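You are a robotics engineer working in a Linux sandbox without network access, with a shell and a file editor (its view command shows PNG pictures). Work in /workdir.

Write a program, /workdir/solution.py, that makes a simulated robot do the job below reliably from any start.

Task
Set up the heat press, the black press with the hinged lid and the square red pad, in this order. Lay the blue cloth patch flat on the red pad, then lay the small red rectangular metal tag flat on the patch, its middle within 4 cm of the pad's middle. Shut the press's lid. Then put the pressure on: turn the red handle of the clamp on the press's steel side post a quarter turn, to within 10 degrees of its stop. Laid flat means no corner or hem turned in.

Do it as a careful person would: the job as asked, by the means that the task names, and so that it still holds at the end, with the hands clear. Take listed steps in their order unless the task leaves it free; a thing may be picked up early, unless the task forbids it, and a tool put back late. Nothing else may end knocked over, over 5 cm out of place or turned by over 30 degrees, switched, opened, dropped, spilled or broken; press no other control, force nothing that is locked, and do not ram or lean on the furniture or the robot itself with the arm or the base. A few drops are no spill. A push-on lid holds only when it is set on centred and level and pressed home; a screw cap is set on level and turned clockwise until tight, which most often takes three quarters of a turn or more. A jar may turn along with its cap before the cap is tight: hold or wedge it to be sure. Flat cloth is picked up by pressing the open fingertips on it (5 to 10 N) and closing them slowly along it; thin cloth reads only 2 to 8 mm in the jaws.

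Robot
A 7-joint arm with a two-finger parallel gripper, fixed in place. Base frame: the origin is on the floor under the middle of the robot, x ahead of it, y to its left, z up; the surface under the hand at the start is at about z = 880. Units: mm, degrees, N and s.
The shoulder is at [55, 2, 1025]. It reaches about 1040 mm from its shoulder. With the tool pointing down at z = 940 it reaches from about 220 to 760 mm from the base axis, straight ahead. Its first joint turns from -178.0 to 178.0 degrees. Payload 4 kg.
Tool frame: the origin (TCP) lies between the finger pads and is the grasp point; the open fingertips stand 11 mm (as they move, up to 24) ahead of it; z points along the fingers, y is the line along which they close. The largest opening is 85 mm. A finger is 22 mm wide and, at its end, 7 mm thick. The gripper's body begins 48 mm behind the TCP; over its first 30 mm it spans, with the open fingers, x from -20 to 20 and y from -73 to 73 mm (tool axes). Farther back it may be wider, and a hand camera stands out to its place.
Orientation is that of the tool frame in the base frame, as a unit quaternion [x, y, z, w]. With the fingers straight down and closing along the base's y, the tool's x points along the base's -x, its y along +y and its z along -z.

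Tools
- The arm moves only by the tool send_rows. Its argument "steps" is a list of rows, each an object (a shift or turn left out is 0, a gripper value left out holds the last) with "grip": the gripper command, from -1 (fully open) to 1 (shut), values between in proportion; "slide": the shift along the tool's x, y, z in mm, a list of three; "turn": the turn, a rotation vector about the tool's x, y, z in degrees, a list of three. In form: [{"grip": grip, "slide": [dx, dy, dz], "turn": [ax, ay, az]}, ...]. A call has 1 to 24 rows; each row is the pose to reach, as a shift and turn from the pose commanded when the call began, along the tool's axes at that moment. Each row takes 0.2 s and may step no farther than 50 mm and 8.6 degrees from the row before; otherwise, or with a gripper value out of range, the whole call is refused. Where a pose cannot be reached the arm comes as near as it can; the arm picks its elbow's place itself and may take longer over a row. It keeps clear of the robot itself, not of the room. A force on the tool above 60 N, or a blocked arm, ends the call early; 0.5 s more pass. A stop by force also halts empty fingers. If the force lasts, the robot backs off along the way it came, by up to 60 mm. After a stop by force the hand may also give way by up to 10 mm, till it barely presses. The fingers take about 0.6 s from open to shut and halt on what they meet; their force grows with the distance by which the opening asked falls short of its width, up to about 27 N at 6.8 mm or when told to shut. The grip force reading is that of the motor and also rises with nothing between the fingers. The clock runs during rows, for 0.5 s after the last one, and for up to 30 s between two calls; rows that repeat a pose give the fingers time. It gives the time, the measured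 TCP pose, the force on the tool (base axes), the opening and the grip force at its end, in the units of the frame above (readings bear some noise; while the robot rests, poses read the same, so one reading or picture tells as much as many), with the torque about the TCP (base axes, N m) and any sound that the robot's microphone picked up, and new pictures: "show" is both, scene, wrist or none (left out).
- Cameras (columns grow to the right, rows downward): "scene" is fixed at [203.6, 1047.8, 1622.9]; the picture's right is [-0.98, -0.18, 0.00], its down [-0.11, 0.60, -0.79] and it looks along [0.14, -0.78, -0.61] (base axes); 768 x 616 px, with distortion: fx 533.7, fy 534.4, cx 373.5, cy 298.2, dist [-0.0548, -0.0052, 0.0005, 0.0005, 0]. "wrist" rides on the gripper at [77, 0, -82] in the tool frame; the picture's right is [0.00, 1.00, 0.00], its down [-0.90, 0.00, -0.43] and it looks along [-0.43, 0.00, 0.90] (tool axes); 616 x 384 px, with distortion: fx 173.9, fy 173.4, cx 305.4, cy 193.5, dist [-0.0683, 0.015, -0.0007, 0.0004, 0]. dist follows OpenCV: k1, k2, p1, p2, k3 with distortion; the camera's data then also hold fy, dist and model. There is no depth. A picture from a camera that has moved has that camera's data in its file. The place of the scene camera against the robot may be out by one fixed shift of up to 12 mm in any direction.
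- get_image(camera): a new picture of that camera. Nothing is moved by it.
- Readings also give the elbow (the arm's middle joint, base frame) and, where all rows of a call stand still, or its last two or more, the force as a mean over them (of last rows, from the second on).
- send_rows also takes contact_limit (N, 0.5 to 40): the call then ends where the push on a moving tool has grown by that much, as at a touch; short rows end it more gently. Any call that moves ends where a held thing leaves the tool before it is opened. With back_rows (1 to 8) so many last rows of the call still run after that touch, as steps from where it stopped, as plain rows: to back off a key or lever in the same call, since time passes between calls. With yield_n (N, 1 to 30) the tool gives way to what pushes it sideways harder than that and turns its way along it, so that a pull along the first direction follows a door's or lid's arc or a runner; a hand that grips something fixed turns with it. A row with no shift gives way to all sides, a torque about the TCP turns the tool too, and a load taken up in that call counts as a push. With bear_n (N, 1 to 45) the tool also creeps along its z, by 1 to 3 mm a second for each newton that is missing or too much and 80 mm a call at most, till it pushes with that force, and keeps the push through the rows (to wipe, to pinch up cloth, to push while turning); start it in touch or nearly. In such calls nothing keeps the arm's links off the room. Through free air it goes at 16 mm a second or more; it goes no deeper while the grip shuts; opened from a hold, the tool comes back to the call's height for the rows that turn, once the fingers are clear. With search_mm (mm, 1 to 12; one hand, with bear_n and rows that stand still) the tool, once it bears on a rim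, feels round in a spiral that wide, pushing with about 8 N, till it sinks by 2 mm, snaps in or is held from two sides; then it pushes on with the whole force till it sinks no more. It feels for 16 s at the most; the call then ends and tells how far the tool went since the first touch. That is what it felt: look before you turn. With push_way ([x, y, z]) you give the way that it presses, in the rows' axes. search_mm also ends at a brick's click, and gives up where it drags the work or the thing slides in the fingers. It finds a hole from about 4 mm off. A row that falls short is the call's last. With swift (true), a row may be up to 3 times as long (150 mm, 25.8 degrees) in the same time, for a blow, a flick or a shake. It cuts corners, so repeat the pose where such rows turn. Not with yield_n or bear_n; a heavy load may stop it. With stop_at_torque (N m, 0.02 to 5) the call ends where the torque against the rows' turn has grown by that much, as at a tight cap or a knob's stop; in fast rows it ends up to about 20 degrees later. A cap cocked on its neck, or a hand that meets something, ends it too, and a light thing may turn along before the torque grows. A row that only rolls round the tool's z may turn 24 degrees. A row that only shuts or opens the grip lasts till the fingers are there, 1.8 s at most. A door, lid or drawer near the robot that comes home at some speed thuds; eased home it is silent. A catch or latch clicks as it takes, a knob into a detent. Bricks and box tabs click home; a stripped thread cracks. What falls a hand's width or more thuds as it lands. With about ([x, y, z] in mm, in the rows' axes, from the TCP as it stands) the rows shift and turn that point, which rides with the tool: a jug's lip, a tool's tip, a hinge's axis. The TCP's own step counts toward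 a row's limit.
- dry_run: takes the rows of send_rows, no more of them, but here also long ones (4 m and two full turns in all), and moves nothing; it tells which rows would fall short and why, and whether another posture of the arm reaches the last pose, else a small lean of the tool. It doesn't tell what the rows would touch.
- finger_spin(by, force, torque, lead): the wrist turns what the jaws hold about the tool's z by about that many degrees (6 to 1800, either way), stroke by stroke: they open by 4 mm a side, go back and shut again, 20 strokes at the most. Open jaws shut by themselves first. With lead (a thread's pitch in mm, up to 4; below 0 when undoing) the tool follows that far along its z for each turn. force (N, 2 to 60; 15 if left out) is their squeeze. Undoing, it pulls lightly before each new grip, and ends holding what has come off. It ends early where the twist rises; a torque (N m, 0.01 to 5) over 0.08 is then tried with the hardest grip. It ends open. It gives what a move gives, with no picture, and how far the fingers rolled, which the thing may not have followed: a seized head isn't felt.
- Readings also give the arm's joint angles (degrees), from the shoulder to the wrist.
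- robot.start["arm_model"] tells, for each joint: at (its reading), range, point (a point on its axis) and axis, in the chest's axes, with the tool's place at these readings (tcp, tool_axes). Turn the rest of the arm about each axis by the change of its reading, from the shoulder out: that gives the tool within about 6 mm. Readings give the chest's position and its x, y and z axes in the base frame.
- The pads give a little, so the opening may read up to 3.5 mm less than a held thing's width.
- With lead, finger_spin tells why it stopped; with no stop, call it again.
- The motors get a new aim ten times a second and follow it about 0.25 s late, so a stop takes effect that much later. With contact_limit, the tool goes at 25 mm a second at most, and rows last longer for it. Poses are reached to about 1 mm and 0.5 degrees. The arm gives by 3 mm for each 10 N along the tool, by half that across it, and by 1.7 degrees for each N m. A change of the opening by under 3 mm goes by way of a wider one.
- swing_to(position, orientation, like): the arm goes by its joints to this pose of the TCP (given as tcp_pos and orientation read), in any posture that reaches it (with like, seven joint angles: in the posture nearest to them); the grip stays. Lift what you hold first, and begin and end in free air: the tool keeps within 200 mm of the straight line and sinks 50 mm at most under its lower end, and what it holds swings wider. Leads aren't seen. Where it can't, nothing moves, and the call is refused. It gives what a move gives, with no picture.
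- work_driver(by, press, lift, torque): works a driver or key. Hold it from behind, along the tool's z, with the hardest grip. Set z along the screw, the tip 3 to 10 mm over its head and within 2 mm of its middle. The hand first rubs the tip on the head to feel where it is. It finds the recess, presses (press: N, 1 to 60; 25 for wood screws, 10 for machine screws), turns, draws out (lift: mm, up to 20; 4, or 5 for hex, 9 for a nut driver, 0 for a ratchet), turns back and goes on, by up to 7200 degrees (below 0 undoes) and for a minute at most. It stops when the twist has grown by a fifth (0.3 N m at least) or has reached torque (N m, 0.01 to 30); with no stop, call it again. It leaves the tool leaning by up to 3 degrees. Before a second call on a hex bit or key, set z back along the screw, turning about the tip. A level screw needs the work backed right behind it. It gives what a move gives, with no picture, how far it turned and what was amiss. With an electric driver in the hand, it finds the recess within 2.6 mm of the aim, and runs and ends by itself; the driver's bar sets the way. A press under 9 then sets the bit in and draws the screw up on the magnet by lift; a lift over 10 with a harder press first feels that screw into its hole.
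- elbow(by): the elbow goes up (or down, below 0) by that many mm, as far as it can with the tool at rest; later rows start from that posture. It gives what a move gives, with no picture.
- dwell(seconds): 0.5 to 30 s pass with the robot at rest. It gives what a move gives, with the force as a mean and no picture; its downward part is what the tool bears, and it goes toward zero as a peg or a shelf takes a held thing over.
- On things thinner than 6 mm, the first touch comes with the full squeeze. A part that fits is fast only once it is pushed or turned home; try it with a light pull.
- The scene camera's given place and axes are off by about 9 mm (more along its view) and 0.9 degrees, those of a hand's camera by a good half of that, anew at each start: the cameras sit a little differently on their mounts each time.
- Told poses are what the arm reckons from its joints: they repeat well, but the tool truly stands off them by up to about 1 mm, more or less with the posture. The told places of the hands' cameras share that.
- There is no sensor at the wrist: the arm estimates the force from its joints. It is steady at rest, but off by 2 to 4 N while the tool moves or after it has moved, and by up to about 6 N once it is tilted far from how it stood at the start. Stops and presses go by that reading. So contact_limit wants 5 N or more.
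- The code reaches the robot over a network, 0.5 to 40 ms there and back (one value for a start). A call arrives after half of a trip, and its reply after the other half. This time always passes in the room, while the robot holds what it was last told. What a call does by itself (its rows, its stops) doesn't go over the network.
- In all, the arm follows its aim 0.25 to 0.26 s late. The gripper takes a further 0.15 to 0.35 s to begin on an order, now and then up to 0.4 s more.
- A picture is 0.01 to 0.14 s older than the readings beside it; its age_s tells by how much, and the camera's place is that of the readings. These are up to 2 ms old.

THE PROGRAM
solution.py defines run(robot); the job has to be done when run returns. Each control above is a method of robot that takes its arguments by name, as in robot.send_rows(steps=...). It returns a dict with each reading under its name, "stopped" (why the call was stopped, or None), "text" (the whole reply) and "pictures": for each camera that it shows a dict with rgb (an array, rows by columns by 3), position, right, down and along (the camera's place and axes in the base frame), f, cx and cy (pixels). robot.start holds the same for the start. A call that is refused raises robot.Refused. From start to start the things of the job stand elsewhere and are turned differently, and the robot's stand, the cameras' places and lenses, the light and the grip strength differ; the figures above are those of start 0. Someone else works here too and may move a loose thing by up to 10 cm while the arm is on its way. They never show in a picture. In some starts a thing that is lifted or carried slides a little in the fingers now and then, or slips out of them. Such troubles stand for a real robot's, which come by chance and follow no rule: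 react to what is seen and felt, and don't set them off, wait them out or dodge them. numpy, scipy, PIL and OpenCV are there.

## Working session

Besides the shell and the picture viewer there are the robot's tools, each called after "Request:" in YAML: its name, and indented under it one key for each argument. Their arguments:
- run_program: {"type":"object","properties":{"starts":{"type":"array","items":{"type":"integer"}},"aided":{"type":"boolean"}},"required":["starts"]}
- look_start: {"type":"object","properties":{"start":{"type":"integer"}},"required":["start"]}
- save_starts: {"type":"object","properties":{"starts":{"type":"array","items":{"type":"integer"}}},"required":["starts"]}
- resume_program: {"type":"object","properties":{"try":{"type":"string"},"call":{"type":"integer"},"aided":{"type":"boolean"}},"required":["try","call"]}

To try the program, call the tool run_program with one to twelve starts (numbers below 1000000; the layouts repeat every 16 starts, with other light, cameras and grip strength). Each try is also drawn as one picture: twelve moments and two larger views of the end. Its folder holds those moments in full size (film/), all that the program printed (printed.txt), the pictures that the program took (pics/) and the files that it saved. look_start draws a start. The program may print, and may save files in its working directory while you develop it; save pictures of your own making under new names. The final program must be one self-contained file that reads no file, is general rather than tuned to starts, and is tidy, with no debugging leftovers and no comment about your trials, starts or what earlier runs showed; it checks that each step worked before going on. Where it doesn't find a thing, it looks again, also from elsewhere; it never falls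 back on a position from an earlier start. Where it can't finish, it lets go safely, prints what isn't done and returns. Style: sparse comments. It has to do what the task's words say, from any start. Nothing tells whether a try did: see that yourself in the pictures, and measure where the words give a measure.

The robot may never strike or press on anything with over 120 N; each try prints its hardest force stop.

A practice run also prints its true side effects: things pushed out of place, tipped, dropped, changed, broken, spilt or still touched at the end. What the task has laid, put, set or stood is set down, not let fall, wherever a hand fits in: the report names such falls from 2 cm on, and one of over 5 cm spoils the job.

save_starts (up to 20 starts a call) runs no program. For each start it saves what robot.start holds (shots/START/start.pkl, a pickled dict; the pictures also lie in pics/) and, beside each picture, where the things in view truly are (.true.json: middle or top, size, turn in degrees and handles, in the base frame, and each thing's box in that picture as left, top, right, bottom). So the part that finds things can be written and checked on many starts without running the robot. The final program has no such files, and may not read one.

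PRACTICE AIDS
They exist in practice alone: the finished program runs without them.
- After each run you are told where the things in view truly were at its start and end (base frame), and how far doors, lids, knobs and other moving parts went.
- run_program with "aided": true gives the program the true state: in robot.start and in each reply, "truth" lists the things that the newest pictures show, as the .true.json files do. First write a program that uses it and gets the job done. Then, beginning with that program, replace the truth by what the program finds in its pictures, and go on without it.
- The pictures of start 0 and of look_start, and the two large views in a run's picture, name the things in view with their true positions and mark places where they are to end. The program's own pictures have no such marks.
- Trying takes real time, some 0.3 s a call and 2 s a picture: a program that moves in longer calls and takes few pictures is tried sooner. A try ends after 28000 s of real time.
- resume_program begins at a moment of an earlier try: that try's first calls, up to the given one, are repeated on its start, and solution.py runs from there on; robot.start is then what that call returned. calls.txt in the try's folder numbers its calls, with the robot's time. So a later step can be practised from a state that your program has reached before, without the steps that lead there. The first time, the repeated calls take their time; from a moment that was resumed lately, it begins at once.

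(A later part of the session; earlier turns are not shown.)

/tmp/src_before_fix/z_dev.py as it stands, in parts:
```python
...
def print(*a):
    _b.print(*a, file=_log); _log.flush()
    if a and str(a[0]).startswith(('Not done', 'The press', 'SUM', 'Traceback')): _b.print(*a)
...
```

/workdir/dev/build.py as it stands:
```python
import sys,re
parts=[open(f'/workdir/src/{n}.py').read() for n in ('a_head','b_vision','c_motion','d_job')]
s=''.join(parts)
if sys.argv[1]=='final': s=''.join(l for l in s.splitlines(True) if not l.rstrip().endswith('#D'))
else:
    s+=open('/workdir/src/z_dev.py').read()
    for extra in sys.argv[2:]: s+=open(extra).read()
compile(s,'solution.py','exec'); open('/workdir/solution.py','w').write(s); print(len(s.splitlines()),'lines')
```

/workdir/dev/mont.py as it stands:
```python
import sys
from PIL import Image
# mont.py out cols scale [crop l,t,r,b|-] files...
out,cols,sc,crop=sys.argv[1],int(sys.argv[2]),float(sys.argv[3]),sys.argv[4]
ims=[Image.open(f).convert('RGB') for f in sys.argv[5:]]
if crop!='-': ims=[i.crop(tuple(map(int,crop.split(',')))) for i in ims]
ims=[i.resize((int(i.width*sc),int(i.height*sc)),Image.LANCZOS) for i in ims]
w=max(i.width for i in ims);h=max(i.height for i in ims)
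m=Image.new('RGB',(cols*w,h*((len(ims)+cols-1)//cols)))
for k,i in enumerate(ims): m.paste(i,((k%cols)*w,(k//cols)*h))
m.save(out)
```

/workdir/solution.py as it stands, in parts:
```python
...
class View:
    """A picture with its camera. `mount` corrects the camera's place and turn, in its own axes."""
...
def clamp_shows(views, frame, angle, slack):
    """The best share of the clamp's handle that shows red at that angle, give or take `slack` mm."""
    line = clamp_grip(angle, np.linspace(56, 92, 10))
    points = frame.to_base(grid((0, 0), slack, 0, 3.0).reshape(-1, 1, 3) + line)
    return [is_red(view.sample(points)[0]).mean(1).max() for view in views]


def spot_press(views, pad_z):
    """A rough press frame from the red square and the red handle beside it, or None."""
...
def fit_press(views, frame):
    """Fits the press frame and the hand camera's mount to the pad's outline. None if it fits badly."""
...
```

View /tmp/m204.png

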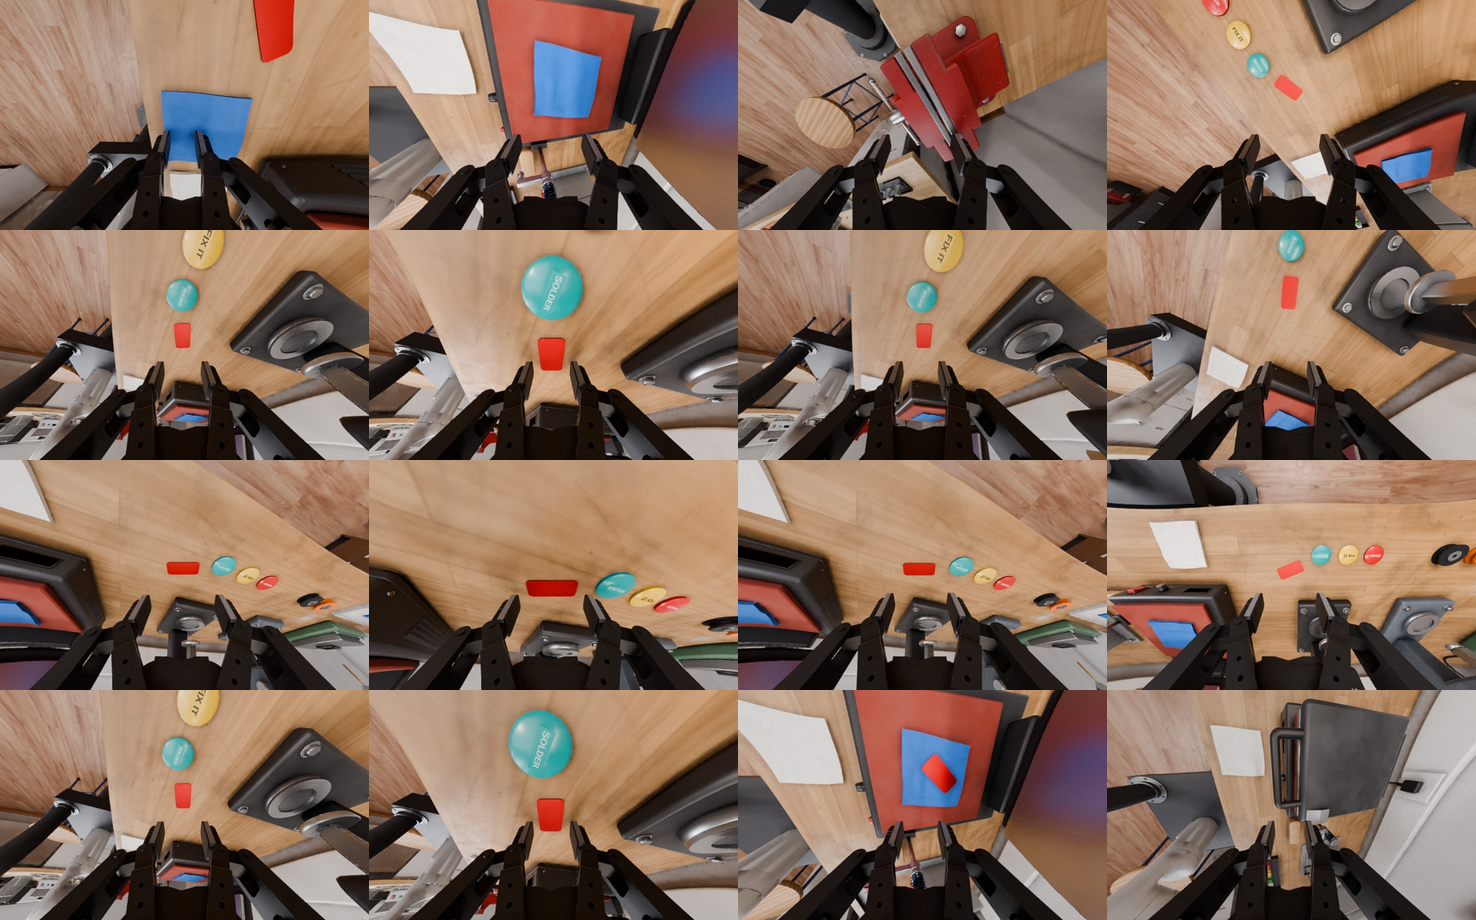

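View /tmp/m201.png

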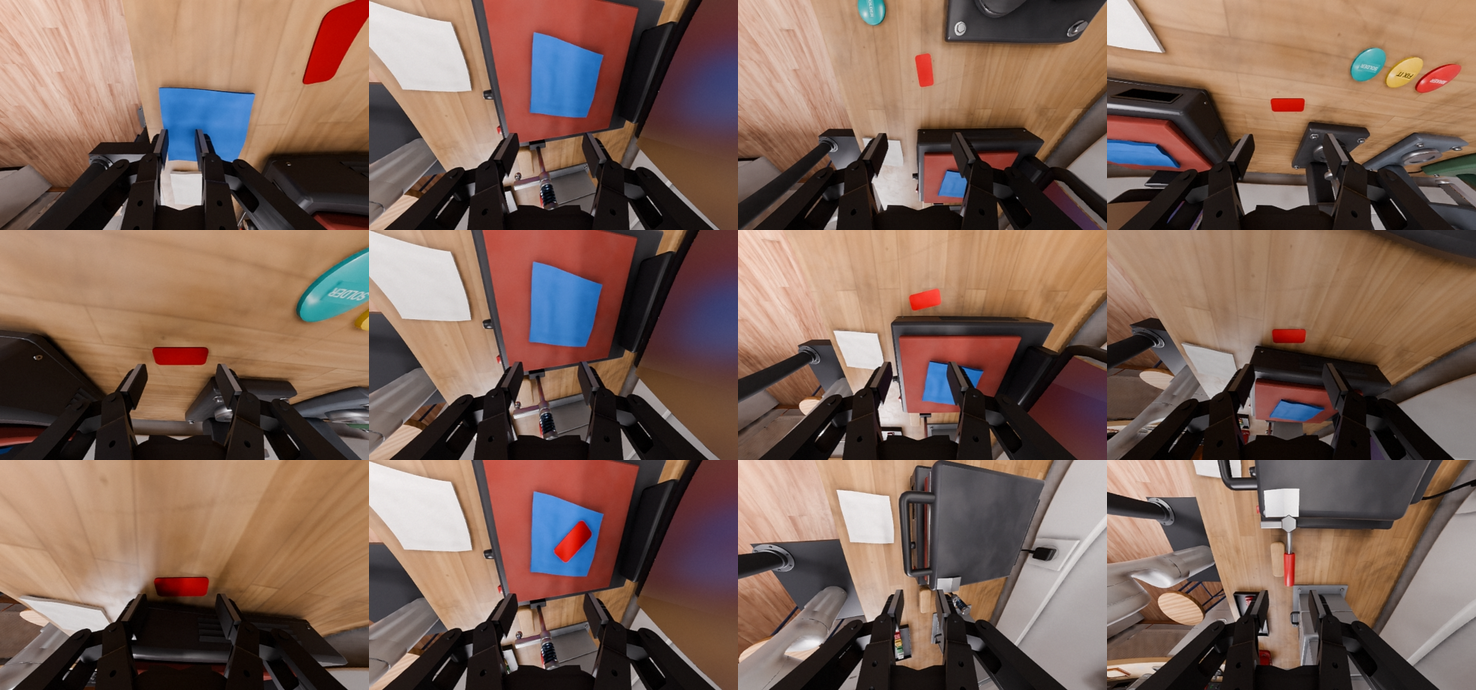

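Request:
run_program:
  starts: [206,207,208,209,210,211]

```text
start 206: the program ran to its end; ended at 124 s after 65 calls; force stops 0; side effects: none; picture: runs/032_start206/film.png
truly, at the start (base frame, mm): blue cloth patch middle [324.0, 447.0, 883.0], its own corners [[274.0, 501.0, 883.0], [274.0, 402.0, 886.0], [372.0, 394.0, 884.0], [372.0, 493.0, 885.0]], 100% lying open; heat press pad top [535.0, 280.0, 952.0], turned -90.0 degrees; red aluminium tag middle [522.0, 470.0, 881.0], turned -106.0 degrees; heat press lid middle [630.0, 280.0, 1102.0], turned to 70.0 degrees (shut 0.0, open 70.0); heat press clamp lever middle [476.0, 119.0, 1014.0], turned to 0.0 degrees (shut 0.0, open 90.0); heat press clamp sleeve middle [480.0, 164.0, 1024.0], slid to -0.0 (shut 0.0, open 10.0); scrap granulator lid middle [574.0, -110.0, 1106.0], turned to -0.0 degrees (shut 0.0, open 100.0); scrap granulator front roller middle [567.0, -110.0, 1033.0], turned to -0.0 degrees (shut 0.0, open 360.0); red failed print middle [340.0, -75.0, 893.0], turned -88.0 degrees; swarf brush middle [450.0, 80.0, 897.0], turned -90.0 degrees; scrap granulator rear roller middle [592.0, -110.0, 1033.0], turned to -0.0 degrees (shut 0.0, open 360.0); yellow failed print middle [340.0, -125.0, 893.0], turned -87.0 degrees; failed prints tray middle [340.0, -150.0, 889.0], turned -90.0 degrees; heat press power switch middle [417.0, 195.0, 915.0], turned to -0.0 degrees (shut 0.0, open 24.0); green failed print middle [340.0, -175.0, 893.0], turned -91.0 degrees; scrap granulator flake box middle [571.0, -110.0, 915.0], slid to 0.0 (shut 0.0, open 100.0)
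truly, at the end (base frame, mm): heat press pad top [535.0, 280.0, 952.0], turned -90.0 degrees; heat press lid middle [542.0, 279.0, 975.0], turned to 0.7 degrees (shut 0.0, open 70.0); heat press clamp lever middle [435.0, 168.0, 1019.0], turned to 89.9 degrees (shut 0.0, open 90.0); heat press power switch middle [417.0, 195.0, 915.0], turned to 0.0 degrees (shut 0.0, open 24.0); heat press heat dial middle [412.0, 260.0, 917.0], turned to 0.0 degrees (shut 0.0, open 240.0); swarf brush middle [450.0, 80.0, 897.0], turned -90.0 degrees; heat press middle [560.0, 277.0, 967.0], turned -90.0 degrees; white cloth patch middle [324.0, 317.0, 883.0], its own corners [[274.0, 371.0, 884.0], [274.0, 272.0, 883.0], [372.0, 264.0, 883.0], [373.0, 363.0, 883.0]], 100% lying open; scrap granulator lid middle [574.0, -110.0, 1106.0], turned to -0.0 degrees (shut 0.0, open 100.0); scrap granulator front roller middle [567.0, -110.0, 1033.0], turned to -0.0 degrees (shut 0.0, open 360.0); red failed print middle [340.0, -75.0, 893.0], turned -88.0 degrees; scrap granulator rear roller middle [592.0, -110.0, 1033.0], turned to -0.0 degrees (shut 0.0, open 360.0); yellow failed print middle [340.0, -125.0, 893.0], turned -87.0 degrees; scrap granulator flake box middle [571.0, -110.0, 915.0], slid to 0.0 (shut 0.0, open 100.0); failed prints tray middle [340.0, -150.0, 889.0], turned -90.0 degrees; green failed print middle [340.0, -175.0, 893.0], turned -91.0 degrees
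truly, parts that move: heat press lid turns from 0 (shut) to 70 (open) degrees: 70 at the start, 0.6 to 70 on the way, 0.7 at the end; heat press clamp lever turns from 0 (shut) to 90 (open) degrees: 0 at the start, 0 to 90 on the way, 89.9 at the end; heat press clamp sleeve slides from 0 (shut) to 10 (open) mm: -0 at the start, -0 to -0 on the way, -0 at the end; scrap granulator lid turns from 0 (shut) to 100 (open) degrees: -0 at the start, -0 to -0 on the way, -0 at the end; scrap granulator front roller turns from 0 (shut) to 360 (open) degrees: -0 at the start, -0 to -0 on the way, -0 at the end; scrap granulator rear roller turns from 0 (shut) to 360 (open) degrees: -0 at the start, -0 to -0 on the way, -0 at the end; heat press power switch turns from 0 (shut) to 24 (open) degrees: -0 at the start, -0 to -0 on the way, 0 at the end; scrap granulator flake box slides from 0 (shut) to 100 (open) mm: 0 at the start, 0 to 0 on the way, 0 at the end
The press is set up.

start 207: the program ran to its end; ended at 149 s after 79 calls; force stops 0; side effects: none; picture: runs/032_start207/film.png
truly, at the start (base frame, mm): blue cloth patch middle [374.0, 397.0, 883.0], its own corners [[324.0, 451.0, 883.0], [324.0, 352.0, 886.0], [422.0, 344.0, 884.0], [422.0, 443.0, 885.0]], 100% lying open; heat press pad top [585.0, 230.0, 952.0], turned -90.0 degrees; red aluminium tag middle [458.0, 669.0, 881.0], turned -129.0 degrees; heat press lid middle [680.0, 230.0, 1102.0], turned to 70.0 degrees (shut 0.0, open 70.0); heat press clamp lever middle [526.0, 69.0, 1014.0], turned to 0.0 degrees (shut 0.0, open 90.0); heat press clamp sleeve middle [530.0, 114.0, 1024.0], slid to -0.0 (shut 0.0, open 10.0); red failed print middle [390.0, -125.0, 893.0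], turned -88.0 degrees; swarf brush middle [500.0, 30.0, 897.0], turned -90.0 degrees; yellow failed print middle [390.0, -175.0, 893.0], turned -87.0 degrees; heat press power switch middle [467.0, 145.0, 915.0], turned to -0.0 degrees (shut 0.0, open 24.0); scrap granulator lid middle [624.0, -160.0, 1106.0], turned to -0.0 degrees (shut 0.0, open 100.0); failed prints tray middle [390.0, -200.0, 889.0], turned -90.0 degrees; green failed print middle [390.0, -225.0, 893.0], turned -91.0 degrees; heat press heat dial middle [462.0, 210.0, 917.0], turned to 0.0 degrees (shut 0.0, open 240.0); white failed print middle [390.0, -275.0, 893.0], turned -96.0 degrees; scrap granulator flake box middle [621.0, -160.0, 915.0], slid to 0.0 (shut 0.0, open 100.0)
truly, at the end (base frame, mm): heat press pad top [585.0, 230.0, 952.0], turned -90.0 degrees; heat press lid middle [592.0, 229.0, 975.0], turned to 0.7 degrees (shut 0.0, open 70.0); heat press clamp lever middle [485.0, 118.0, 1019.0], turned to 89.9 degrees (shut 0.0, open 90.0); heat press clamp sleeve middle [530.0, 114.0, 1029.0], slid to 5.0 (shut 0.0, open 10.0); heat press power switch middle [467.0, 145.0, 915.0], turned to 0.0 degrees (shut 0.0, open 24.0); heat press heat dial middle [462.0, 210.0, 917.0], turned to 0.0 degrees (shut 0.0, open 240.0); swarf brush middle [500.0, 30.0, 897.0], turned -90.0 degrees; heat press middle [610.0, 227.0, 967.0], turned -90.0 degrees; white cloth patch middle [374.0, 267.0, 883.0], its own corners [[324.0, 321.0, 884.0], [324.0, 222.0, 883.0], [422.0, 214.0, 883.0], [423.0, 313.0, 883.0]], 100% lying open; scrap granulator lid middle [624.0, -160.0, 1106.0], turned to -0.0 degrees (shut 0.0, open 100.0); red failed print middle [390.0, -125.0, 893.0], turned -88.0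 degrees; yellow failed print middle [390.0, -175.0, 893.0], turned -87.0 degrees; scrap granulator flake box middle [621.0, -160.0, 915.0], slid to 0.0 (shut 0.0, open 100.0); failed prints tray middle [390.0, -200.0, 889.0], turned -90.0 degrees; green failed print middle [390.0, -225.0, 893.0], turned -91.0 degrees; heat press plug middle [858.0, 180.0, 980.0], turned -90.0 degrees
truly, parts that move: heat press lid turns from 0 (shut) to 70 (open) degrees: 70 at the start, 0.6 to 70 on the way, 0.7 at the end; heat press clamp lever turns from 0 (shut) to 90 (open) degrees: 0 at the start, 0 to 89.9 on the way, 89.9 at the end; heat press clamp sleeve slides from 0 (shut) to 10 (open) mm: -0 at the start, -0 to 5.5 on the way, 5 at the end; heat press power switch turns from 0 (shut) to 24 (open) degrees: -0 at the start, -0 to -0 on the way, 0 at the end; scrap granulator lid turns from 0 (shut) to 100 (open) degrees: -0 at the start, -0 to -0 on the way, -0 at the end; heat press heat dial turns from 0 (shut) to 240 (open) degrees: 0 at the start, 0 to 0 on the way, 0 at the end; scrap granulator flake box slides from 0 (shut) to 100 (open) mm: 0 at the start, 0 to 0 on the way, 0 at the end; badge press lever turns from 0 (shut) to 80 (open) degrees: -0 at the start, -0 to -0 on the way, -0 at the end
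The press is set up.

start 208: the program ran to its end; ended at 132 s after 66 calls; force stops 0; side effects: none; picture: runs/032_start208/film.png
truly, at the start (base frame, mm): blue cloth patch middle [274.0, 397.0, 883.0], its own corners [[224.0, 451.0, 883.0], [224.0, 352.0, 886.0], [322.0, 344.0, 884.0], [322.0, 443.0, 885.0]], 100% lying open; heat press pad top [485.0, 230.0, 952.0], turned -90.0 degrees; red aluminium tag middle [396.0, 667.0, 881.0], turned 105.0 degrees; heat press lid middle [580.0, 230.0, 1102.0], turned to 70.0 degrees (shut 0.0, open 70.0); heat press clamp lever middle [426.0, 69.0, 1014.0], turned to 0.0 degrees (shut 0.0, open 90.0); heat press clamp sleeve middle [430.0, 114.0, 1024.0], slid to -0.0 (shut 0.0, open 10.0); scrap granulator lid middle [524.0, -160.0, 1106.0], turned to -0.0 degrees (shut 0.0, open 100.0); swarf brush middle [400.0, 30.0, 897.0], turned -90.0 degrees; scrap granulator front roller middle [517.0, -160.0, 1033.0], turned to -0.0 degrees (shut 0.0, open 360.0); heat press power switch middle [367.0, 145.0, 915.0], turned to -0.0 degrees (shut 0.0, open 24.0); scrap granulator rear roller middle [542.0, -160.0, 1033.0], turned to -0.0 degrees (shut 0.0, open 360.0); red failed print middle [290.0, -125.0, 893.0], turned -88.0 degrees; heat press heat dial middle [362.0, 210.0, 917.0], turned to 0.0 degrees (shut 0.0, open 240.0); scrap granulator flake box middle [521.0, -160.0, 915.0], slid to 0.0 (shut 0.0, open 100.0); yellow failed print middle [290.0, -175.0, 893.0], turned -87.0 degrees; failed prints tray middle [290.0, -200.0, 889.0], turned -90.0 degrees
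truly, at the end (base frame, mm): heat press pad top [485.0, 230.0, 952.0], turned -90.0 degrees; heat press lid middle [492.0, 229.0, 975.0], turned to 0.7 degrees (shut 0.0, open 70.0); heat press clamp lever middle [385.0, 118.0, 1019.0], turned to 89.9 degrees (shut 0.0, open 90.0); heat press power switch middle [367.0, 145.0, 915.0], turned to -0.0 degrees (shut 0.0, open 24.0); heat press heat dial middle [362.0, 210.0, 917.0], turned to 0.0 degrees (shut 0.0, open 240.0); swarf brush middle [400.0, 30.0, 897.0], turned -90.0 degrees; heat press middle [510.0, 227.0, 967.0], turned -90.0 degrees; white cloth patch middle [274.0, 267.0, 883.0], its own corners [[224.0, 321.0, 884.0], [224.0, 222.0, 883.0], [322.0, 214.0, 883.0], [323.0, 313.0, 883.0]], 100% lying open; scrap granulator lid middle [524.0, -160.0, 1106.0], turned to -0.0 degrees (shut 0.0, open 100.0); scrap granulator front roller middle [517.0, -160.0, 1033.0], turned to -0.0 degrees (shut 0.0, open 360.0); red failed print middle [290.0, -125.0, 893.0], turned -88.0 degrees; scrap granulator rear roller middle [542.0, -160.0, 1033.0], turned to -0.0 degrees (shut 0.0, open 360.0); yellow failed print middle [290.0, -175.0, 893.0], turned -87.0 degrees; scrap granulator flake box middle [521.0, -160.0, 915.0], slid to 0.0 (shut 0.0, open 100.0); failed prints tray middle [290.0, -200.0, 889.0], turned -90.0 degrees; green failed print middle [290.0, -225.0, 893.0], turned -91.0 degrees
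truly, parts that move: heat press lid turns from 0 (shut) to 70 (open) degrees: 70 at the start, 0.7 to 70 on the way, 0.7 at the end; heat press clamp lever turns from 0 (shut) to 90 (open) degrees: 0 at the start, 0 to 90 on the way, 89.9 at the end; heat press clamp sleeve slides from 0 (shut) to 10 (open) mm: -0 at the start, -0 to -0 on the way, -0 at the end; scrap granulator lid turns from 0 (shut) to 100 (open) degrees: -0 at the start, -0 to -0 on the way, -0 at the end; scrap granulator front roller turns from 0 (shut) to 360 (open) degrees: -0 at the start, -0 to -0 on the way, -0 at the end; heat press power switch turns from 0 (shut) to 24 (open) degrees: -0 at the start, -0 to -0 on the way, -0 at the end; scrap granulator rear roller turns from 0 (shut) to 360 (open) degrees: -0 at the start, -0 to -0 on the way, -0 at the end; heat press heat dial turns from 0 (shut) to 240 (open) degrees: 0 at the start, 0 to 0 on the way, 0 at the end
The press is set up.

start 209: the program ran to its end; ended at 128 s after 65 calls; force stops 0; side effects: none; picture: runs/032_start209/film.png
truly, at the start (base frame, mm): blue cloth patch middle [374.0, 397.0, 883.0], its own corners [[324.0, 451.0, 883.0], [324.0, 352.0, 886.0], [422.0, 344.0, 884.0], [422.0, 443.0, 885.0]], 100% lying open; heat press pad top [585.0, 230.0, 952.0], turned -90.0 degrees; red aluminium tag middle [463.0, 610.0, 881.0], turned -118.0 degrees; heat press lid middle [680.0, 230.0, 1102.0], turned to 70.0 degrees (shut 0.0, open 70.0); heat press clamp lever middle [526.0, 69.0, 1014.0], turned to 0.0 degrees (shut 0.0, open 90.0); heat press clamp sleeve middle [530.0, 114.0, 1024.0], slid to -0.0 (shut 0.0, open 10.0); red failed print middle [390.0, -125.0, 893.0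], turned -88.0 degrees; swarf brush middle [500.0, 30.0, 897.0], turned -90.0 degrees; yellow failed print middle [390.0, -175.0, 893.0], turned -87.0 degrees; scrap granulator lid middle [624.0, -160.0, 1106.0], turned to -0.0 degrees (shut 0.0, open 100.0); heat press power switch middle [467.0, 145.0, 915.0], turned to -0.0 degrees (shut 0.0, open 24.0); failed prints tray middle [390.0, -200.0, 889.0], turned -90.0 degrees; green failed print middle [390.0, -225.0, 893.0], turned -91.0 degrees; heat press heat dial middle [462.0, 210.0, 917.0], turned to 0.0 degrees (shut 0.0, open 240.0); white failed print middle [390.0, -275.0, 893.0], turned -96.0 degrees; scrap granulator flake box middle [621.0, -160.0, 915.0], slid to 0.0 (shut 0.0, open 100.0)
truly, at the end (base frame, mm): heat press pad top [585.0, 230.0, 952.0], turned -90.0 degrees; heat press lid middle [592.0, 230.0, 976.0], turned to 0.9 degrees (shut 0.0, open 70.0); heat press clamp lever middle [485.0, 118.0, 1020.0], turned to 90.0 degrees (shut 0.0, open 90.0); heat press power switch middle [467.0, 145.0, 915.0], turned to -0.0 degrees (shut 0.0, open 24.0); heat press heat dial middle [462.0, 210.0, 917.0], turned to 0.0 degrees (shut 0.0, open 240.0); swarf brush middle [500.0, 30.0, 897.0], turned -90.0 degrees; heat press middle [610.0, 227.0, 967.0], turned -90.0 degrees; white cloth patch middle [374.0, 267.0, 883.0], its own corners [[324.0, 321.0, 884.0], [324.0, 222.0, 883.0], [422.0, 214.0, 883.0], [423.0, 313.0, 883.0]], 100% lying open; scrap granulator lid middle [624.0, -160.0, 1106.0], turned to -0.0 degrees (shut 0.0, open 100.0); red failed print middle [390.0, -125.0, 893.0], turned -88.0 degrees; yellow failed print middle [390.0, -175.0, 893.0], turned -87.0 degrees; scrap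 granulator flake box middle [621.0, -160.0, 915.0], slid to 0.0 (shut 0.0, open 100.0); failed prints tray middle [390.0, -200.0, 889.0], turned -90.0 degrees; green failed print middle [390.0, -225.0, 893.0], turned -91.0 degrees; heat press plug middle [858.0, 180.0, 980.0], turned -90.0 degrees; heat press cord middle [812.0, 199.0, 900.0]
truly, parts that move: heat press lid turns from 0 (shut) to 70 (open) degrees: 70 at the start, 0.9 to 70 on the way, 0.9 at the end; heat press clamp lever turns from 0 (shut) to 90 (open) degrees: 0 at the start, 0 to 90 on the way, 90 at the end; heat press clamp sleeve slides from 0 (shut) to 10 (open) mm: -0 at the start, -0 to 5.8 on the way, 5.8 at the end; scrap granulator lid turns from 0 (shut) to 100 (open) degrees: -0 at the start, -0 to -0 on the way, -0 at the end; heat press power switch turns from 0 (shut) to 24 (open) degrees: -0 at the start, -0 to -0 on the way, -0 at the end; heat press heat dial turns from 0 (shut) to 240 (open) degrees: 0 at the start, 0 to 0 on the way, 0 at the end; scrap granulator flake box slides from 0 (shut) to 100 (open) mm: 0 at the start, 0 to 0 on the way, 0 at the end; badge press lever turns from 0 (shut) to 80 (open) degrees: -0 at the start, -0 to -0 on the way, -0 at the end
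The press is set up.

start 210: the program ran to its end; ended at 40 s after 16 calls; force stops 0; side effects: none; picture: runs/032_start210/film.png
truly, at the start (base frame, mm): blue cloth patch middle [274.0, 397.0, 883.0], its own corners [[224.0, 451.0, 883.0], [224.0, 352.0, 886.0], [322.0, 344.0, 884.0], [322.0, 443.0, 885.0]], 100% lying open; heat press pad top [485.0, 230.0, 952.0], turned -90.0 degrees; red aluminium tag middle [391.0, 508.0, 881.0], turned 129.0 degrees; heat press lid middle [580.0, 230.0, 1102.0], turned to 70.0 degrees (shut 0.0, open 70.0); heat press clamp lever middle [426.0, 69.0, 1014.0], turned to 0.0 degrees (shut 0.0, open 90.0); heat press clamp sleeve middle [430.0, 114.0, 1024.0], slid to -0.0 (shut 0.0, open 10.0); scrap granulator lid middle [524.0, -160.0, 1106.0], turned to -0.0 degrees (shut 0.0, open 100.0); swarf brush middle [400.0, 30.0, 897.0], turned -90.0 degrees; scrap granulator front roller middle [517.0, -160.0, 1033.0], turned to -0.0 degrees (shut 0.0, open 360.0); scrap granulator rear roller middle [542.0, -160.0, 1033.0], turned to -0.0 degrees (shut 0.0, open 360.0); heat press power switch middle [367.0, 145.0, 915.0], turned to -0.0 degrees (shut 0.0, open 24.0); red failed print middle [290.0, -125.0, 893.0], turned -88.0 degrees; heat press heat dial middle [362.0, 210.0, 917.0], turned to 0.0 degrees (shut 0.0, open 240.0); scrap granulator flake box middle [521.0, -160.0, 915.0], slid to 0.0 (shut 0.0, open 100.0); yellow failed print middle [290.0, -175.0, 893.0], turned -87.0 degrees; failed prints tray middle [290.0, -200.0, 889.0], turned -90.0 degrees
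truly, at the end (base frame, mm): blue cloth patch middle [274.0, 397.0, 883.0], its own corners [[224.0, 451.0, 883.0], [224.0, 352.0, 886.0], [322.0, 344.0, 884.0], [322.0, 443.0, 885.0]], 100% lying open; heat press pad top [485.0, 230.0, 952.0], turned -90.0 degrees; red aluminium tag middle [391.0, 508.0, 881.0], turned 129.0 degrees; heat press lid middle [541.0, 230.0, 1080.0], turned to 50.7 degrees (shut 0.0, open 70.0); heat press clamp lever middle [426.0, 70.0, 1014.0], turned to 0.0 degrees (shut 0.0, open 90.0); heat press clamp sleeve middle [430.0, 114.0, 1024.0], slid to -0.0 (shut 0.0, open 10.0); heat press power switch middle [367.0, 145.0, 915.0], turned to -0.0 degrees (shut 0.0, open 24.0); heat press heat dial middle [362.0, 210.0, 917.0], turned to 0.0 degrees (shut 0.0, open 240.0); swarf brush middle [400.0, 30.0, 897.0], turned -90.0 degrees; white cloth patch middle [274.0, 267.0, 883.0], its own corners [[224.0, 321.0, 884.0], [224.0, 222.0, 883.0], [322.0, 214.0, 883.0], [323.0, 313.0, 883.0]], 100% lying open; heat press middle [510.0, 228.0, 967.0], turned -90.0 degrees; red failed print middle [290.0, -125.0, 893.0], turned -88.0 degrees; scrap granulator lid middle [524.0, -160.0, 1106.0], turned to -0.0 degrees (shut 0.0, open 100.0); scrap granulator front roller middle [517.0, -160.0, 1033.0], turned to -0.0 degrees (shut 0.0, open 360.0); scrap granulator rear roller middle [542.0, -160.0, 1033.0], turned to -0.0 degrees (shut 0.0, open 360.0); yellow failed print middle [290.0, -175.0, 893.0], turned -87.0 degrees
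truly, parts that move: heat press lid turns from 0 (shut) to 70 (open) degrees: 70 at the start, 50.7 to 70 on the way, 50.7 at the end; heat press clamp lever turns from 0 (shut) to 90 (open) degrees: 0 at the start, 0 to 0 on the way, 0 at the end; heat press clamp sleeve slides from 0 (shut) to 10 (open) mm: -0 at the start, -0 to -0 on the way, -0 at the end; scrap granulator lid turns from 0 (shut) to 100 (open) degrees: -0 at the start, -0 to -0 on the way, -0 at the end; scrap granulator front roller turns from 0 (shut) to 360 (open) degrees: -0 at the start, -0 to -0 on the way, -0 at the end; scrap granulator rear roller turns from 0 (shut) to 360 (open) degrees: -0 at the start, -0 to -0 on the way, -0 at the end; heat press power switch turns from 0 (shut) to 24 (open) degrees: -0 at the start, -0 to -0 on the way, -0 at the end; heat press heat dial turns from 0 (shut) to 240 (open) degrees: 0 at the start, 0 to 0 on the way, 0 at the end
Not done: lay the patch and the tag; shut the lid; turn the clamp (row 1 steps farther than a row can; nothing moved).

start 211: the program ran to its end; ended at 125 s after 65 calls; force stops 0; side effects: none; picture: runs/032_start211/film.png
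truly, at the start (base frame, mm): blue cloth patch middle [324.0, 397.0, 883.0], its own corners [[274.0, 451.0, 883.0], [274.0, 352.0, 886.0], [372.0, 344.0, 884.0], [372.0, 443.0, 885.0]], 100% lying open; heat press pad top [535.0, 230.0, 952.0], turned -90.0 degrees; red aluminium tag middle [432.0, 632.0, 881.0], turned 12.0 degrees; heat press lid middle [630.0, 230.0, 1102.0], turned to 70.0 degrees (shut 0.0, open 70.0); heat press clamp lever middle [476.0, 69.0, 1014.0], turned to 0.0 degrees (shut 0.0, open 90.0); swarf brush middle [450.0, 30.0, 897.0], turned -90.0 degrees; scrap granulator lid middle [574.0, -160.0, 1106.0], turned to -0.0 degrees (shut 0.0, open 100.0); red failed print middle [340.0, -125.0, 893.0], turned -88.0 degrees; heat press power switch middle [417.0, 145.0, 915.0], turned to -0.0 degrees (shut 0.0, open 24.0); yellow failed print middle [340.0, -175.0, 893.0], turned -87.0 degrees; heat press heat dial middle [412.0, 210.0, 917.0], turned to 0.0 degrees (shut 0.0, open 240.0); failed prints tray middle [340.0, -200.0, 889.0], turned -90.0 degrees; green failed print middle [340.0, -225.0, 893.0], turned -91.0 degrees; scrap granulator flake box middle [571.0, -160.0, 915.0], slid to 0.0 (shut 0.0, open 100.0); white failed print middle [340.0, -275.0, 893.0], turned -96.0 degrees; heat press middle [560.0, 227.0, 967.0], turned -90.0 degrees
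truly, at the end (base frame, mm): heat press pad top [535.0, 230.0, 952.0], turned -90.0 degrees; heat press lid middle [542.0, 230.0, 976.0], turned to 0.8 degrees (shut 0.0, open 70.0); heat press clamp lever middle [435.0, 118.0, 1020.0], turned to 90.0 degrees (shut 0.0, open 90.0); heat press power switch middle [417.0, 145.0, 915.0], turned to -0.0 degrees (shut 0.0, open 24.0); heat press heat dial middle [412.0, 210.0, 917.0], turned to 0.0 degrees (shut 0.0, open 240.0); swarf brush middle [450.0, 30.0, 897.0], turned -90.0 degrees; heat press middle [560.0, 227.0, 967.0], turned -90.0 degrees; white cloth patch middle [324.0, 267.0, 883.0], its own corners [[274.0, 321.0, 884.0], [274.0, 222.0, 883.0], [372.0, 214.0, 883.0], [373.0, 313.0, 883.0]], 100% lying open; scrap granulator lid middle [574.0, -160.0, 1106.0], turned to -0.0 degrees (shut 0.0, open 100.0); red failed print middle [340.0, -125.0, 893.0], turned -88.0 degrees; yellow failed print middle [340.0, -175.0, 893.0], turned -87.0 degrees; scrap granulator flake box middle [571.0, -160.0, 915.0], slid to 0.0 (shut 0.0, open 100.0); failed prints tray middle [340.0, -200.0, 889.0], turned -90.0 degrees; green failed print middle [340.0, -225.0, 893.0], turned -91.0 degrees; heat press plug middle [808.0, 180.0, 980.0], turned -90.0 degrees; heat press cord middle [762.0, 199.0, 900.0]
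truly, parts that move: heat press lid turns from 0 (shut) to 70 (open) degrees: 70 at the start, 0.8 to 70 on the way, 0.8 at the end; heat press clamp lever turns from 0 (shut) to 90 (open) degrees: 0 at the start, 0 to 90 on the way, 90 at the end; scrap granulator lid turns from 0 (shut) to 100 (open) degrees: -0 at the start, -0 to -0 on the way, -0 at the end; heat press power switch turns from 0 (shut) to 24 (open) degrees: -0 at the start, -0 to -0 on the way, -0 at the end; heat press heat dial turns from 0 (shut) to 240 (open) degrees: 0 at the start, 0 to 0 on the way, 0 at the end; scrap granulator flake box slides from 0 (shut) to 100 (open) mm: 0 at the start, 0 to 0 on the way, 0 at the end; heat press clamp sleeve slides from 0 (shut) to 10 (open) mm: -0 at the start, -0 to -0 on the way, -0 at the end; badge press lever turns from 0 (shut) to 80 (open) degrees: -0 at the start, -0 to -0 on the way, -0 at the end
The press is set up.
```

```bash
cd /workdir; cat runs/032_start210/calls.txt; ls runs/032_start210/pics runs/032_start210/film; for f in runs/032_start210/pics/*wrist.json; do echo $f $(cut -c1-150 $f); done
```

```text
1 2.1 s send_rows
2 12.6 s swing_to
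3 12.6 s get_image
4 17.0 s send_rows
5 21.6 s send_rows
6 21.6 s get_image
7 25.1 s send_rows
8 25.2 s get_image
9 28.9 s send_rows
10 30.1 s send_rows
11 31.0 s send_rows
12 31.0 s get_image
13 36.7 s send_rows
14 37.8 s send_rows
15 40.1 s send_rows
runs/032_start210/film:
00_0s.png
01_0s.png
02_13s.png
03_13s.png
04_22s.png
05_22s.png
06_29s.png
07_29s.png
08_37s.png
09_37s.png
10_40s.png
11_40s.png

runs/032_start210/pics:
000_scene.json
000_scene.png
000_wrist.json
000_wrist.png
004_wrist.json
004_wrist.png
008_wrist.json
008_wrist.png
010_wrist.json
010_wrist.png
015_wrist.json
015_wrist.png
runs/032_start210/pics/000_wrist.json {"position": [297.6, -2.6, 1209.9], "right": [0.0001, 1.0, 0.0005], "down": [0.9021, -0.0004, 0.4315], "along": [0.4315, 0.0004, -0.9021], "f": 173.9,
runs/032_start210/pics/004_wrist.json {"position": [275.6, 262.3, 1233.5], "right": [1.0, -0.0053, -0.0042], "down": [-0.003, -0.9022, 0.4312], "along": [-0.0061, -0.4312, -0.9022], "f": 1
runs/032_start210/pics/008_wrist.json {"position": [508.5, 84.6, 1182.6], "right": [-0.0027, -0.9842, -0.1766], "down": [-0.9034, -0.0734, 0.4226], "along": [-0.4289, 0.1606, -0.889], "f":
runs/032_start210/pics/010_wrist.json {"position": [486.9, 129.7, 1174.9], "right": [1.0, -0.0027, 0.001], "down": [-0.0026, -0.9993, -0.0386], "along": [0.0011, 0.0386, -0.9993], "f": 173
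runs/032_start210/pics/015_wrist.json {"position": [462.0, 79.3, 1186.4], "right": [-0.0028, 0.9799, 0.1994], "down": [0.895, -0.0866, 0.4374], "along": [0.4459, 0.1797, -0.8768], "f": 173
```

View /workdir/runs/032_start210/film.png

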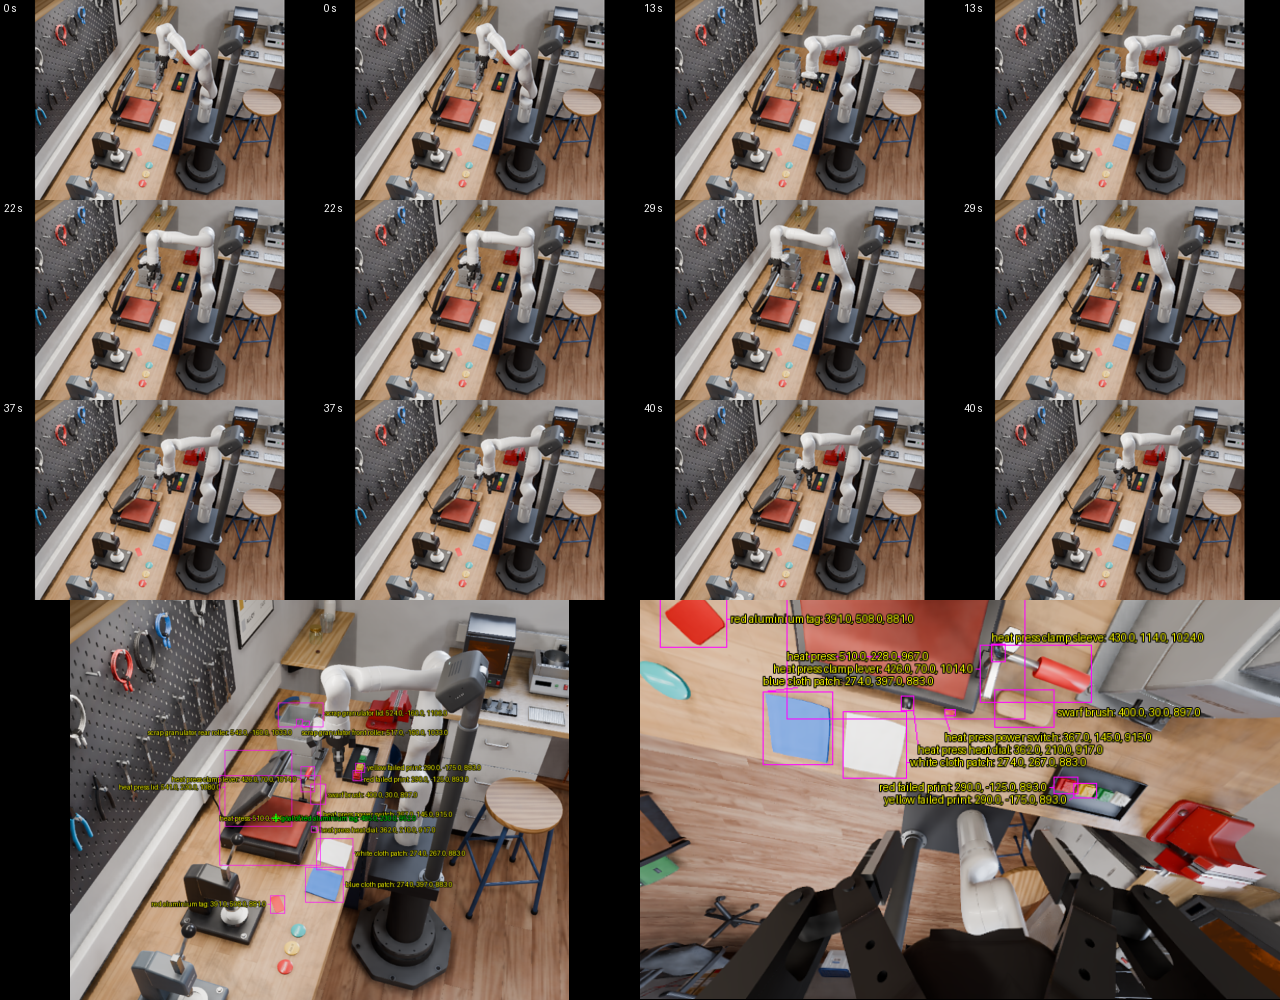

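```bash
cd /workdir && python3 dev/build.py dev >/dev/null && cp solution.py dev/sol_dev.py && python3 dev/build.py final && cat > dev/t3.py <<'EOF'
import sys,glob,json,importlib.util,builtins
import numpy as np,cv2
from PIL import Image
src=''.join(open(f'/workdir/src/{n}.py').read() for n in ('a_head','b_vision','c_motion','d_job'))
import types
S=types.ModuleType('S');exec(src,S.__dict__)
def load(f):
    j=json.load(open(f[:-3]+'json'));j['rgb']=np.array(Image.open(f).convert('RGB'))
    return S.View(j,'wrist' in f)
EOF
cat > /tmp/a.py <<'EOF'
exec(open('/workdir/dev/t3.py').read())
d='/workdir/runs/032_start210/pics/'
f=S.spot_press([load(d+'000_scene.png'),load(d+'000_wrist.png')],952);print(f.origin,f.yaw)
f=S.spot_press([load(d+'004_wrist.png')],952);print(f.origin,f.yaw)
vs=[load(d+n+'_wrist.png') for n in ('008','010','015')]
g=S.fit_press(vs,f);print(g.origin,g.yaw,S.clamp_shows(vs,g,0,6))
EOF
python3 /tmp/a.py; python3 dev/mont.py /tmp/m.png 2 1 - runs/032_start210/pics/0{04,08,10,15}_wrist.png
```

```text
1026 lines
coarse score 1.15
[(0, [1.0, 1.0]), (90, [0.0, 0.8]), (-180, [0.2, 0.0]), (-90, [0.0, 0.0])]
[474. 234. 952.] 0.0
coarse score 0.96
[(0, [0.0]), (90, [1.0]), (-180, [0.0]), (-90, [0.0])]
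[486. 234. 952.] 90.0
fit [ 4.8559e+02  2.3343e+02  9.5126e+02  9.1220e+01 -4.9600e+00  1.4200e+00
  1.2300e+00  7.0000e-02  2.8000e-01  7.8000e-01] [60, 60, 59] [ 1.26  3.04 13.13]
fit [ 4.8444e+02  2.3369e+02  9.4856e+02  9.1380e+01 -4.7300e+00  1.2800e+00
  3.9000e+00  6.0000e-02  1.5000e-01  1.2500e+00] [60, 60, 49] [0.83 1.84 6.47]
fit [ 4.8375e+02  2.3470e+02  9.4564e+02  9.1740e+01 -6.0000e+00  5.7000e-01
  6.3800e+00  3.0000e-02 -1.6000e-01  1.5900e+00] [60, 60, 32] [0.55 1.16 1.7 ]
[483.75159115 234.70348469 945.63922142] 91.73654843681649 [np.float64(0.0), np.float64(1.0), np.float64(0.0)]
```

View /tmp/m.png

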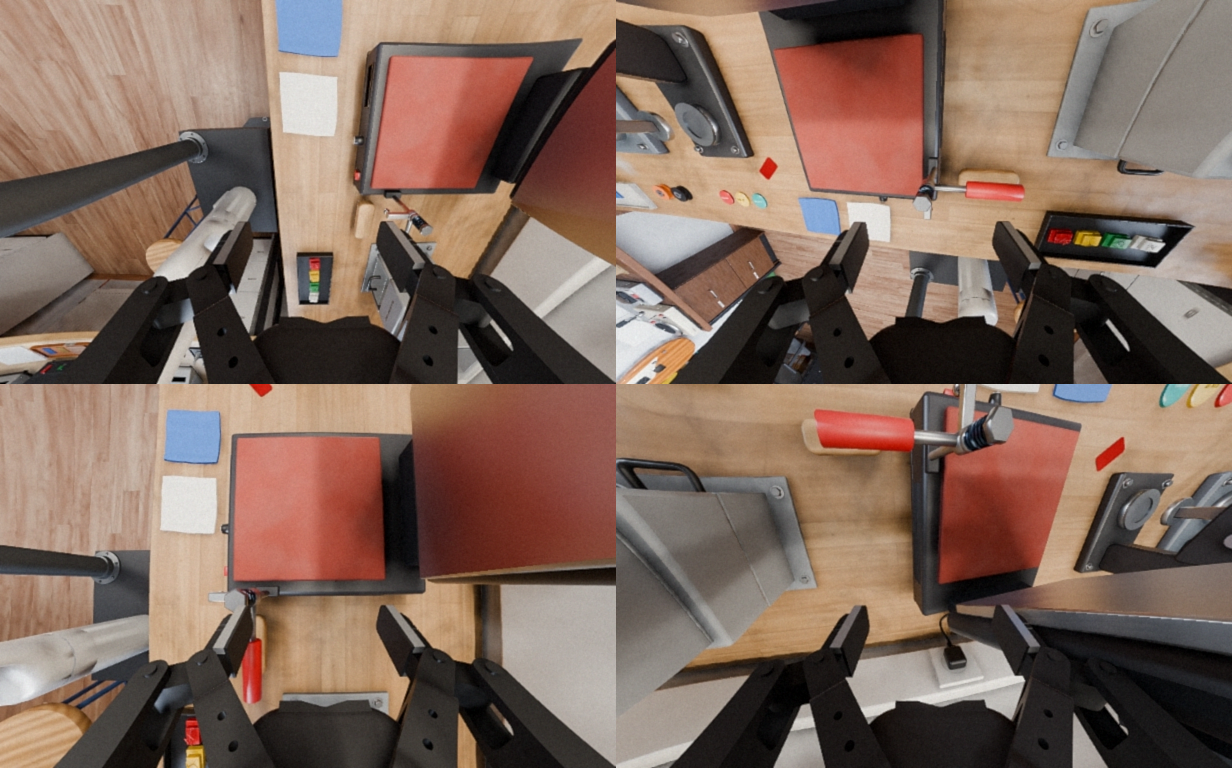

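```bash
cd /workdir; cat src/z_dev.py | head -60; grep -h -i "short" runs/*/log.txt | cut -c1-260 | sort | uniq -c | sort -rn | head -12; sed -n 28,66p runs/031_start204/calls.txt | tr '\n' ';'; echo; cut -c1-200 runs/031_start204/pics/040_wrist.json
```

```text
# ---- dev hooks
import builtins as _b, traceback as _tb, time as _time
_log = open('log.txt', 'w')
_T = {}
_F = [None]
def print(*a):
    _b.print(*a, file=_log); _log.flush()
    if a and str(a[0]).startswith(('Not done', 'The press', 'SUM', 'Traceback')): _b.print(*a)
np.set_printoptions(precision=1, suppress=True, linewidth=200)
def _truth(r):
    for t in r.get('truth', []) or []: _T[t['name']] = t
def _state():
    out = []
    if 'heat press pad' not in _T: return ''
    p = _T['heat press pad']; f = Frame(p['top'], p['yaw'] + 90)
    t = _T.get('red aluminium tag'); c = _T.get('blue cloth patch')
    if c: out.append(f"C{f.from_base(c['centre']).astype(int).tolist()}{c['lies_open']}")
    if t: out.append(f"T{f.from_base(t['centre']).astype(int).tolist()}y{t['yaw']-f.yaw:.0f}t{t['tilt']}")
    for k, n in (('L', 'heat press lid'), ('K', 'heat press clamp lever')):
        if n in _T: out.append(f"{k}{_T[n]['now']}")
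    return ' '.join(out).replace(', ', ',')
class _Proxy:
    def __init__(s, r): s._r = r; s.n = 0; s.start = r.start; s.Refused = r.Refused; s.prev = ''; _truth(r.start)
    def __getattr__(s, name):
        fn = getattr(s._r, name)
        def call(**kw):
            r = fn(**kw); s.n += 1; _truth(r); st = _state(); ch = st if st != s.prev else ''; s.prev = st
            if name == 'get_image': print(f"[{s.n}] pic {kw['camera']}", ch); return r
            extra = [l[:110] for l in r['text'].split('\n') if not l.startswith(('joints allow', 'stopped', 'mean force', 't:', 'tcp_pos', 'orientation', 'wrist_force', 'moment', 'opening', 'grip_force', 'joint angles', 'elbow', 'chest', 'truth'))]
            o = {k: v for k, v in kw.items() if k in ('contact_limit', 'bear_n')}
            print(f"[{s.n}] {name[:5]}{len(kw.get('steps', []))} {o or ''} t={r['t']:.0f} p={np.round(r['tcp_pos']).astype(int)} F={np.round(r['wrist_force']).astype(int)} o={r['opening']} q={np.round(r['joint angles']).astype(int)} {str(r['stopped'] or '')[:50]} {extra or ''} {ch}")
            return r
        return call
def check_frame(job):
    if 'heat press pad' in _T:
        p = _T['heat press pad']; print('SUM frame err', (job.frame.origin - p['top']).round(1), round(wrap(job.frame.yaw - p['yaw'] - 90), 2), 'mount', job.mount.round(1))
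def check_tag(job, tag):
    if 'red aluminium tag' in _T:
        t = _T['red aluminium tag']; print('SUM tag err', (job.frame.to_base([*tag.middle, tag.z + 1]) - t['centre']).round(1), round(wrap(tag.yaw + job.frame.yaw - t['yaw'], 180), 1))
_run = run
_Job = Job
class Job(_Job):
    def __init__(s, r): _F[0] = s; super().__init__(r)
def run(robot):
    t = _time.process_time()
    try: _run(_Proxy(robot))
    except Exception: print(_tb.format_exc())
    print('SUM end', _state(), 'cpu', round(_time.process_time() - t))
    if _F[0].room: cv2.imwrite('room.png', np.uint8(_F[0].room.to_machines.clip(0, 60) * 3 + 70 * _F[0].room.bare)[::-1, ::-1])
      1 up t=84.5 p=[386.2 557.3 957.8] F=[-8.7, -6.7, 2.6] M=[0.94, -1.51, -0.2] o=70.0 g=0.1 q=[57.8, 68.7, -17.6, 6.6, 14.8, 113.9, -12.5] None ['out of reach, approached as far as the arm can: row 1 (row 1: joint 4, 6 at its end (1 is at the shoulder); short by 12
      1 press t=79.5 p=[385.4 554.4 958.6] F=[-2.3, 4.4, 9.2] M=[-0.14, -1.06, 0.82] o=70.0 g=0.1 q=[58.5, 70.4, -17.2, 2.3, 15.3, 117.1, -11.1] None ['out of reach, approached as far as the arm can: row 1 (row 1: joint 4, 6 at its end (1 is at the shoulder); short by
      1 near t=76.8 p=[386.1 554.3 956. ] F=[-0.3, -0.3, 2.4] M=[0.16, -0.07, 0.0] o=70.0 g=0.2 q=[60.4, 60.3, 9.2, 24.0, -9.3, 102.6, -8.3] stopped in row 2: the force on the tool passed its limit at  ['out of reach, approached as far as the arm can: row 2 (row 2: jo
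      1 near t=75.5 p=[385.  535.4 940.2] F=[0.8, -1.6, 0.4] M=[0.21, 0.12, 0.0] o=70.0 g=0.0 q=[61.5, 52.4, 9.8, 43.6, -8.3, 88.2, -7.4] stopped in row 5: the arm was blocked; the commanded pose is ['out of reach, approached as far as the arm can: row 5 (row 5: joint
      1 lift t=82.7 p=[387.5 560.8 956.7] F=[-7.9, -5.7, 1.4] M=[0.89, -1.34, 0.09] o=48.0 g=0.0 q=[58.7, 70.8, -17.1, 1.6, 15.2, 116.3, -11.9] None ['out of reach, approached as far as the arm can: row 1 (row 1: joint 4, 6 at its end (1 is at the shoulder); short by 
      1 [105] send_4  t=227 p=[ 428  254 1082] F=[ 0 -1  1] o=43.7 q=[176 -40  92  81  50 102  24]  ['out of reach, approached as far as the arm can: row 1 (row 1: joint 1 at its end (1 is at the shoulder); short'] 
      1 [103] send_6  t=225 p=[ 428  254 1082] F=[ 0 -1  1] o=43.7 q=[175 -40  91  82  51 102  23]  ['out of reach, approached as far as the arm can: row 3 (row 3: joint 1 at its end (1 is at the shoulder); short'] 
28 52.5 s get_image;29 53.6 s get_image;30 60.1 s send_rows;31 61.0 s send_rows;32 61.1 s get_image;33 67.3 s send_rows;34 68.8 s swing_to;35 71.6 s send_rows;36 71.6 s get_image;37 75.0 s send_rows;38 75.0 s get_image;39 77.2 s send_rows;40 77.3 s get_image;41 79.3 s send_rows;42 80.0 s send_rows;43 82.5 s send_rows;44 84.1 s send_rows;45 86.4 s send_rows;46 88.7 s send_rows;47 88.7 s get_image;48 91.1 s send_rows;49 91.1 s get_image;50 96.0 s send_rows;51 96.0 s get_image;52 98.2 s send_rows;53 98.3 s get_image;54 100.6 s send_rows;55 102.4 s send_rows;56 104.4 s send_rows;57 106.7 s send_rows;58 108.9 s send_rows;59 108.9 s get_image;60 110.9 s send_rows;61 110.9 s get_image;62 114.8 s send_rows;63 114.8 s get_image;64 117.0 s send_rows;65 117.1 s get_image;66 119.0 s send_rows;
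{"position": [214.3, -479.6, 1107.3], "right": [0.8636, -0.5042, 0.0037], "down": [-0.4567, -0.7791, 0.4294], "along": [-0.2136, -0.3725, -0.9031], "f": 173.9, "cx": 305.4, "cy": 193.5, "fy": 173.4, "
```

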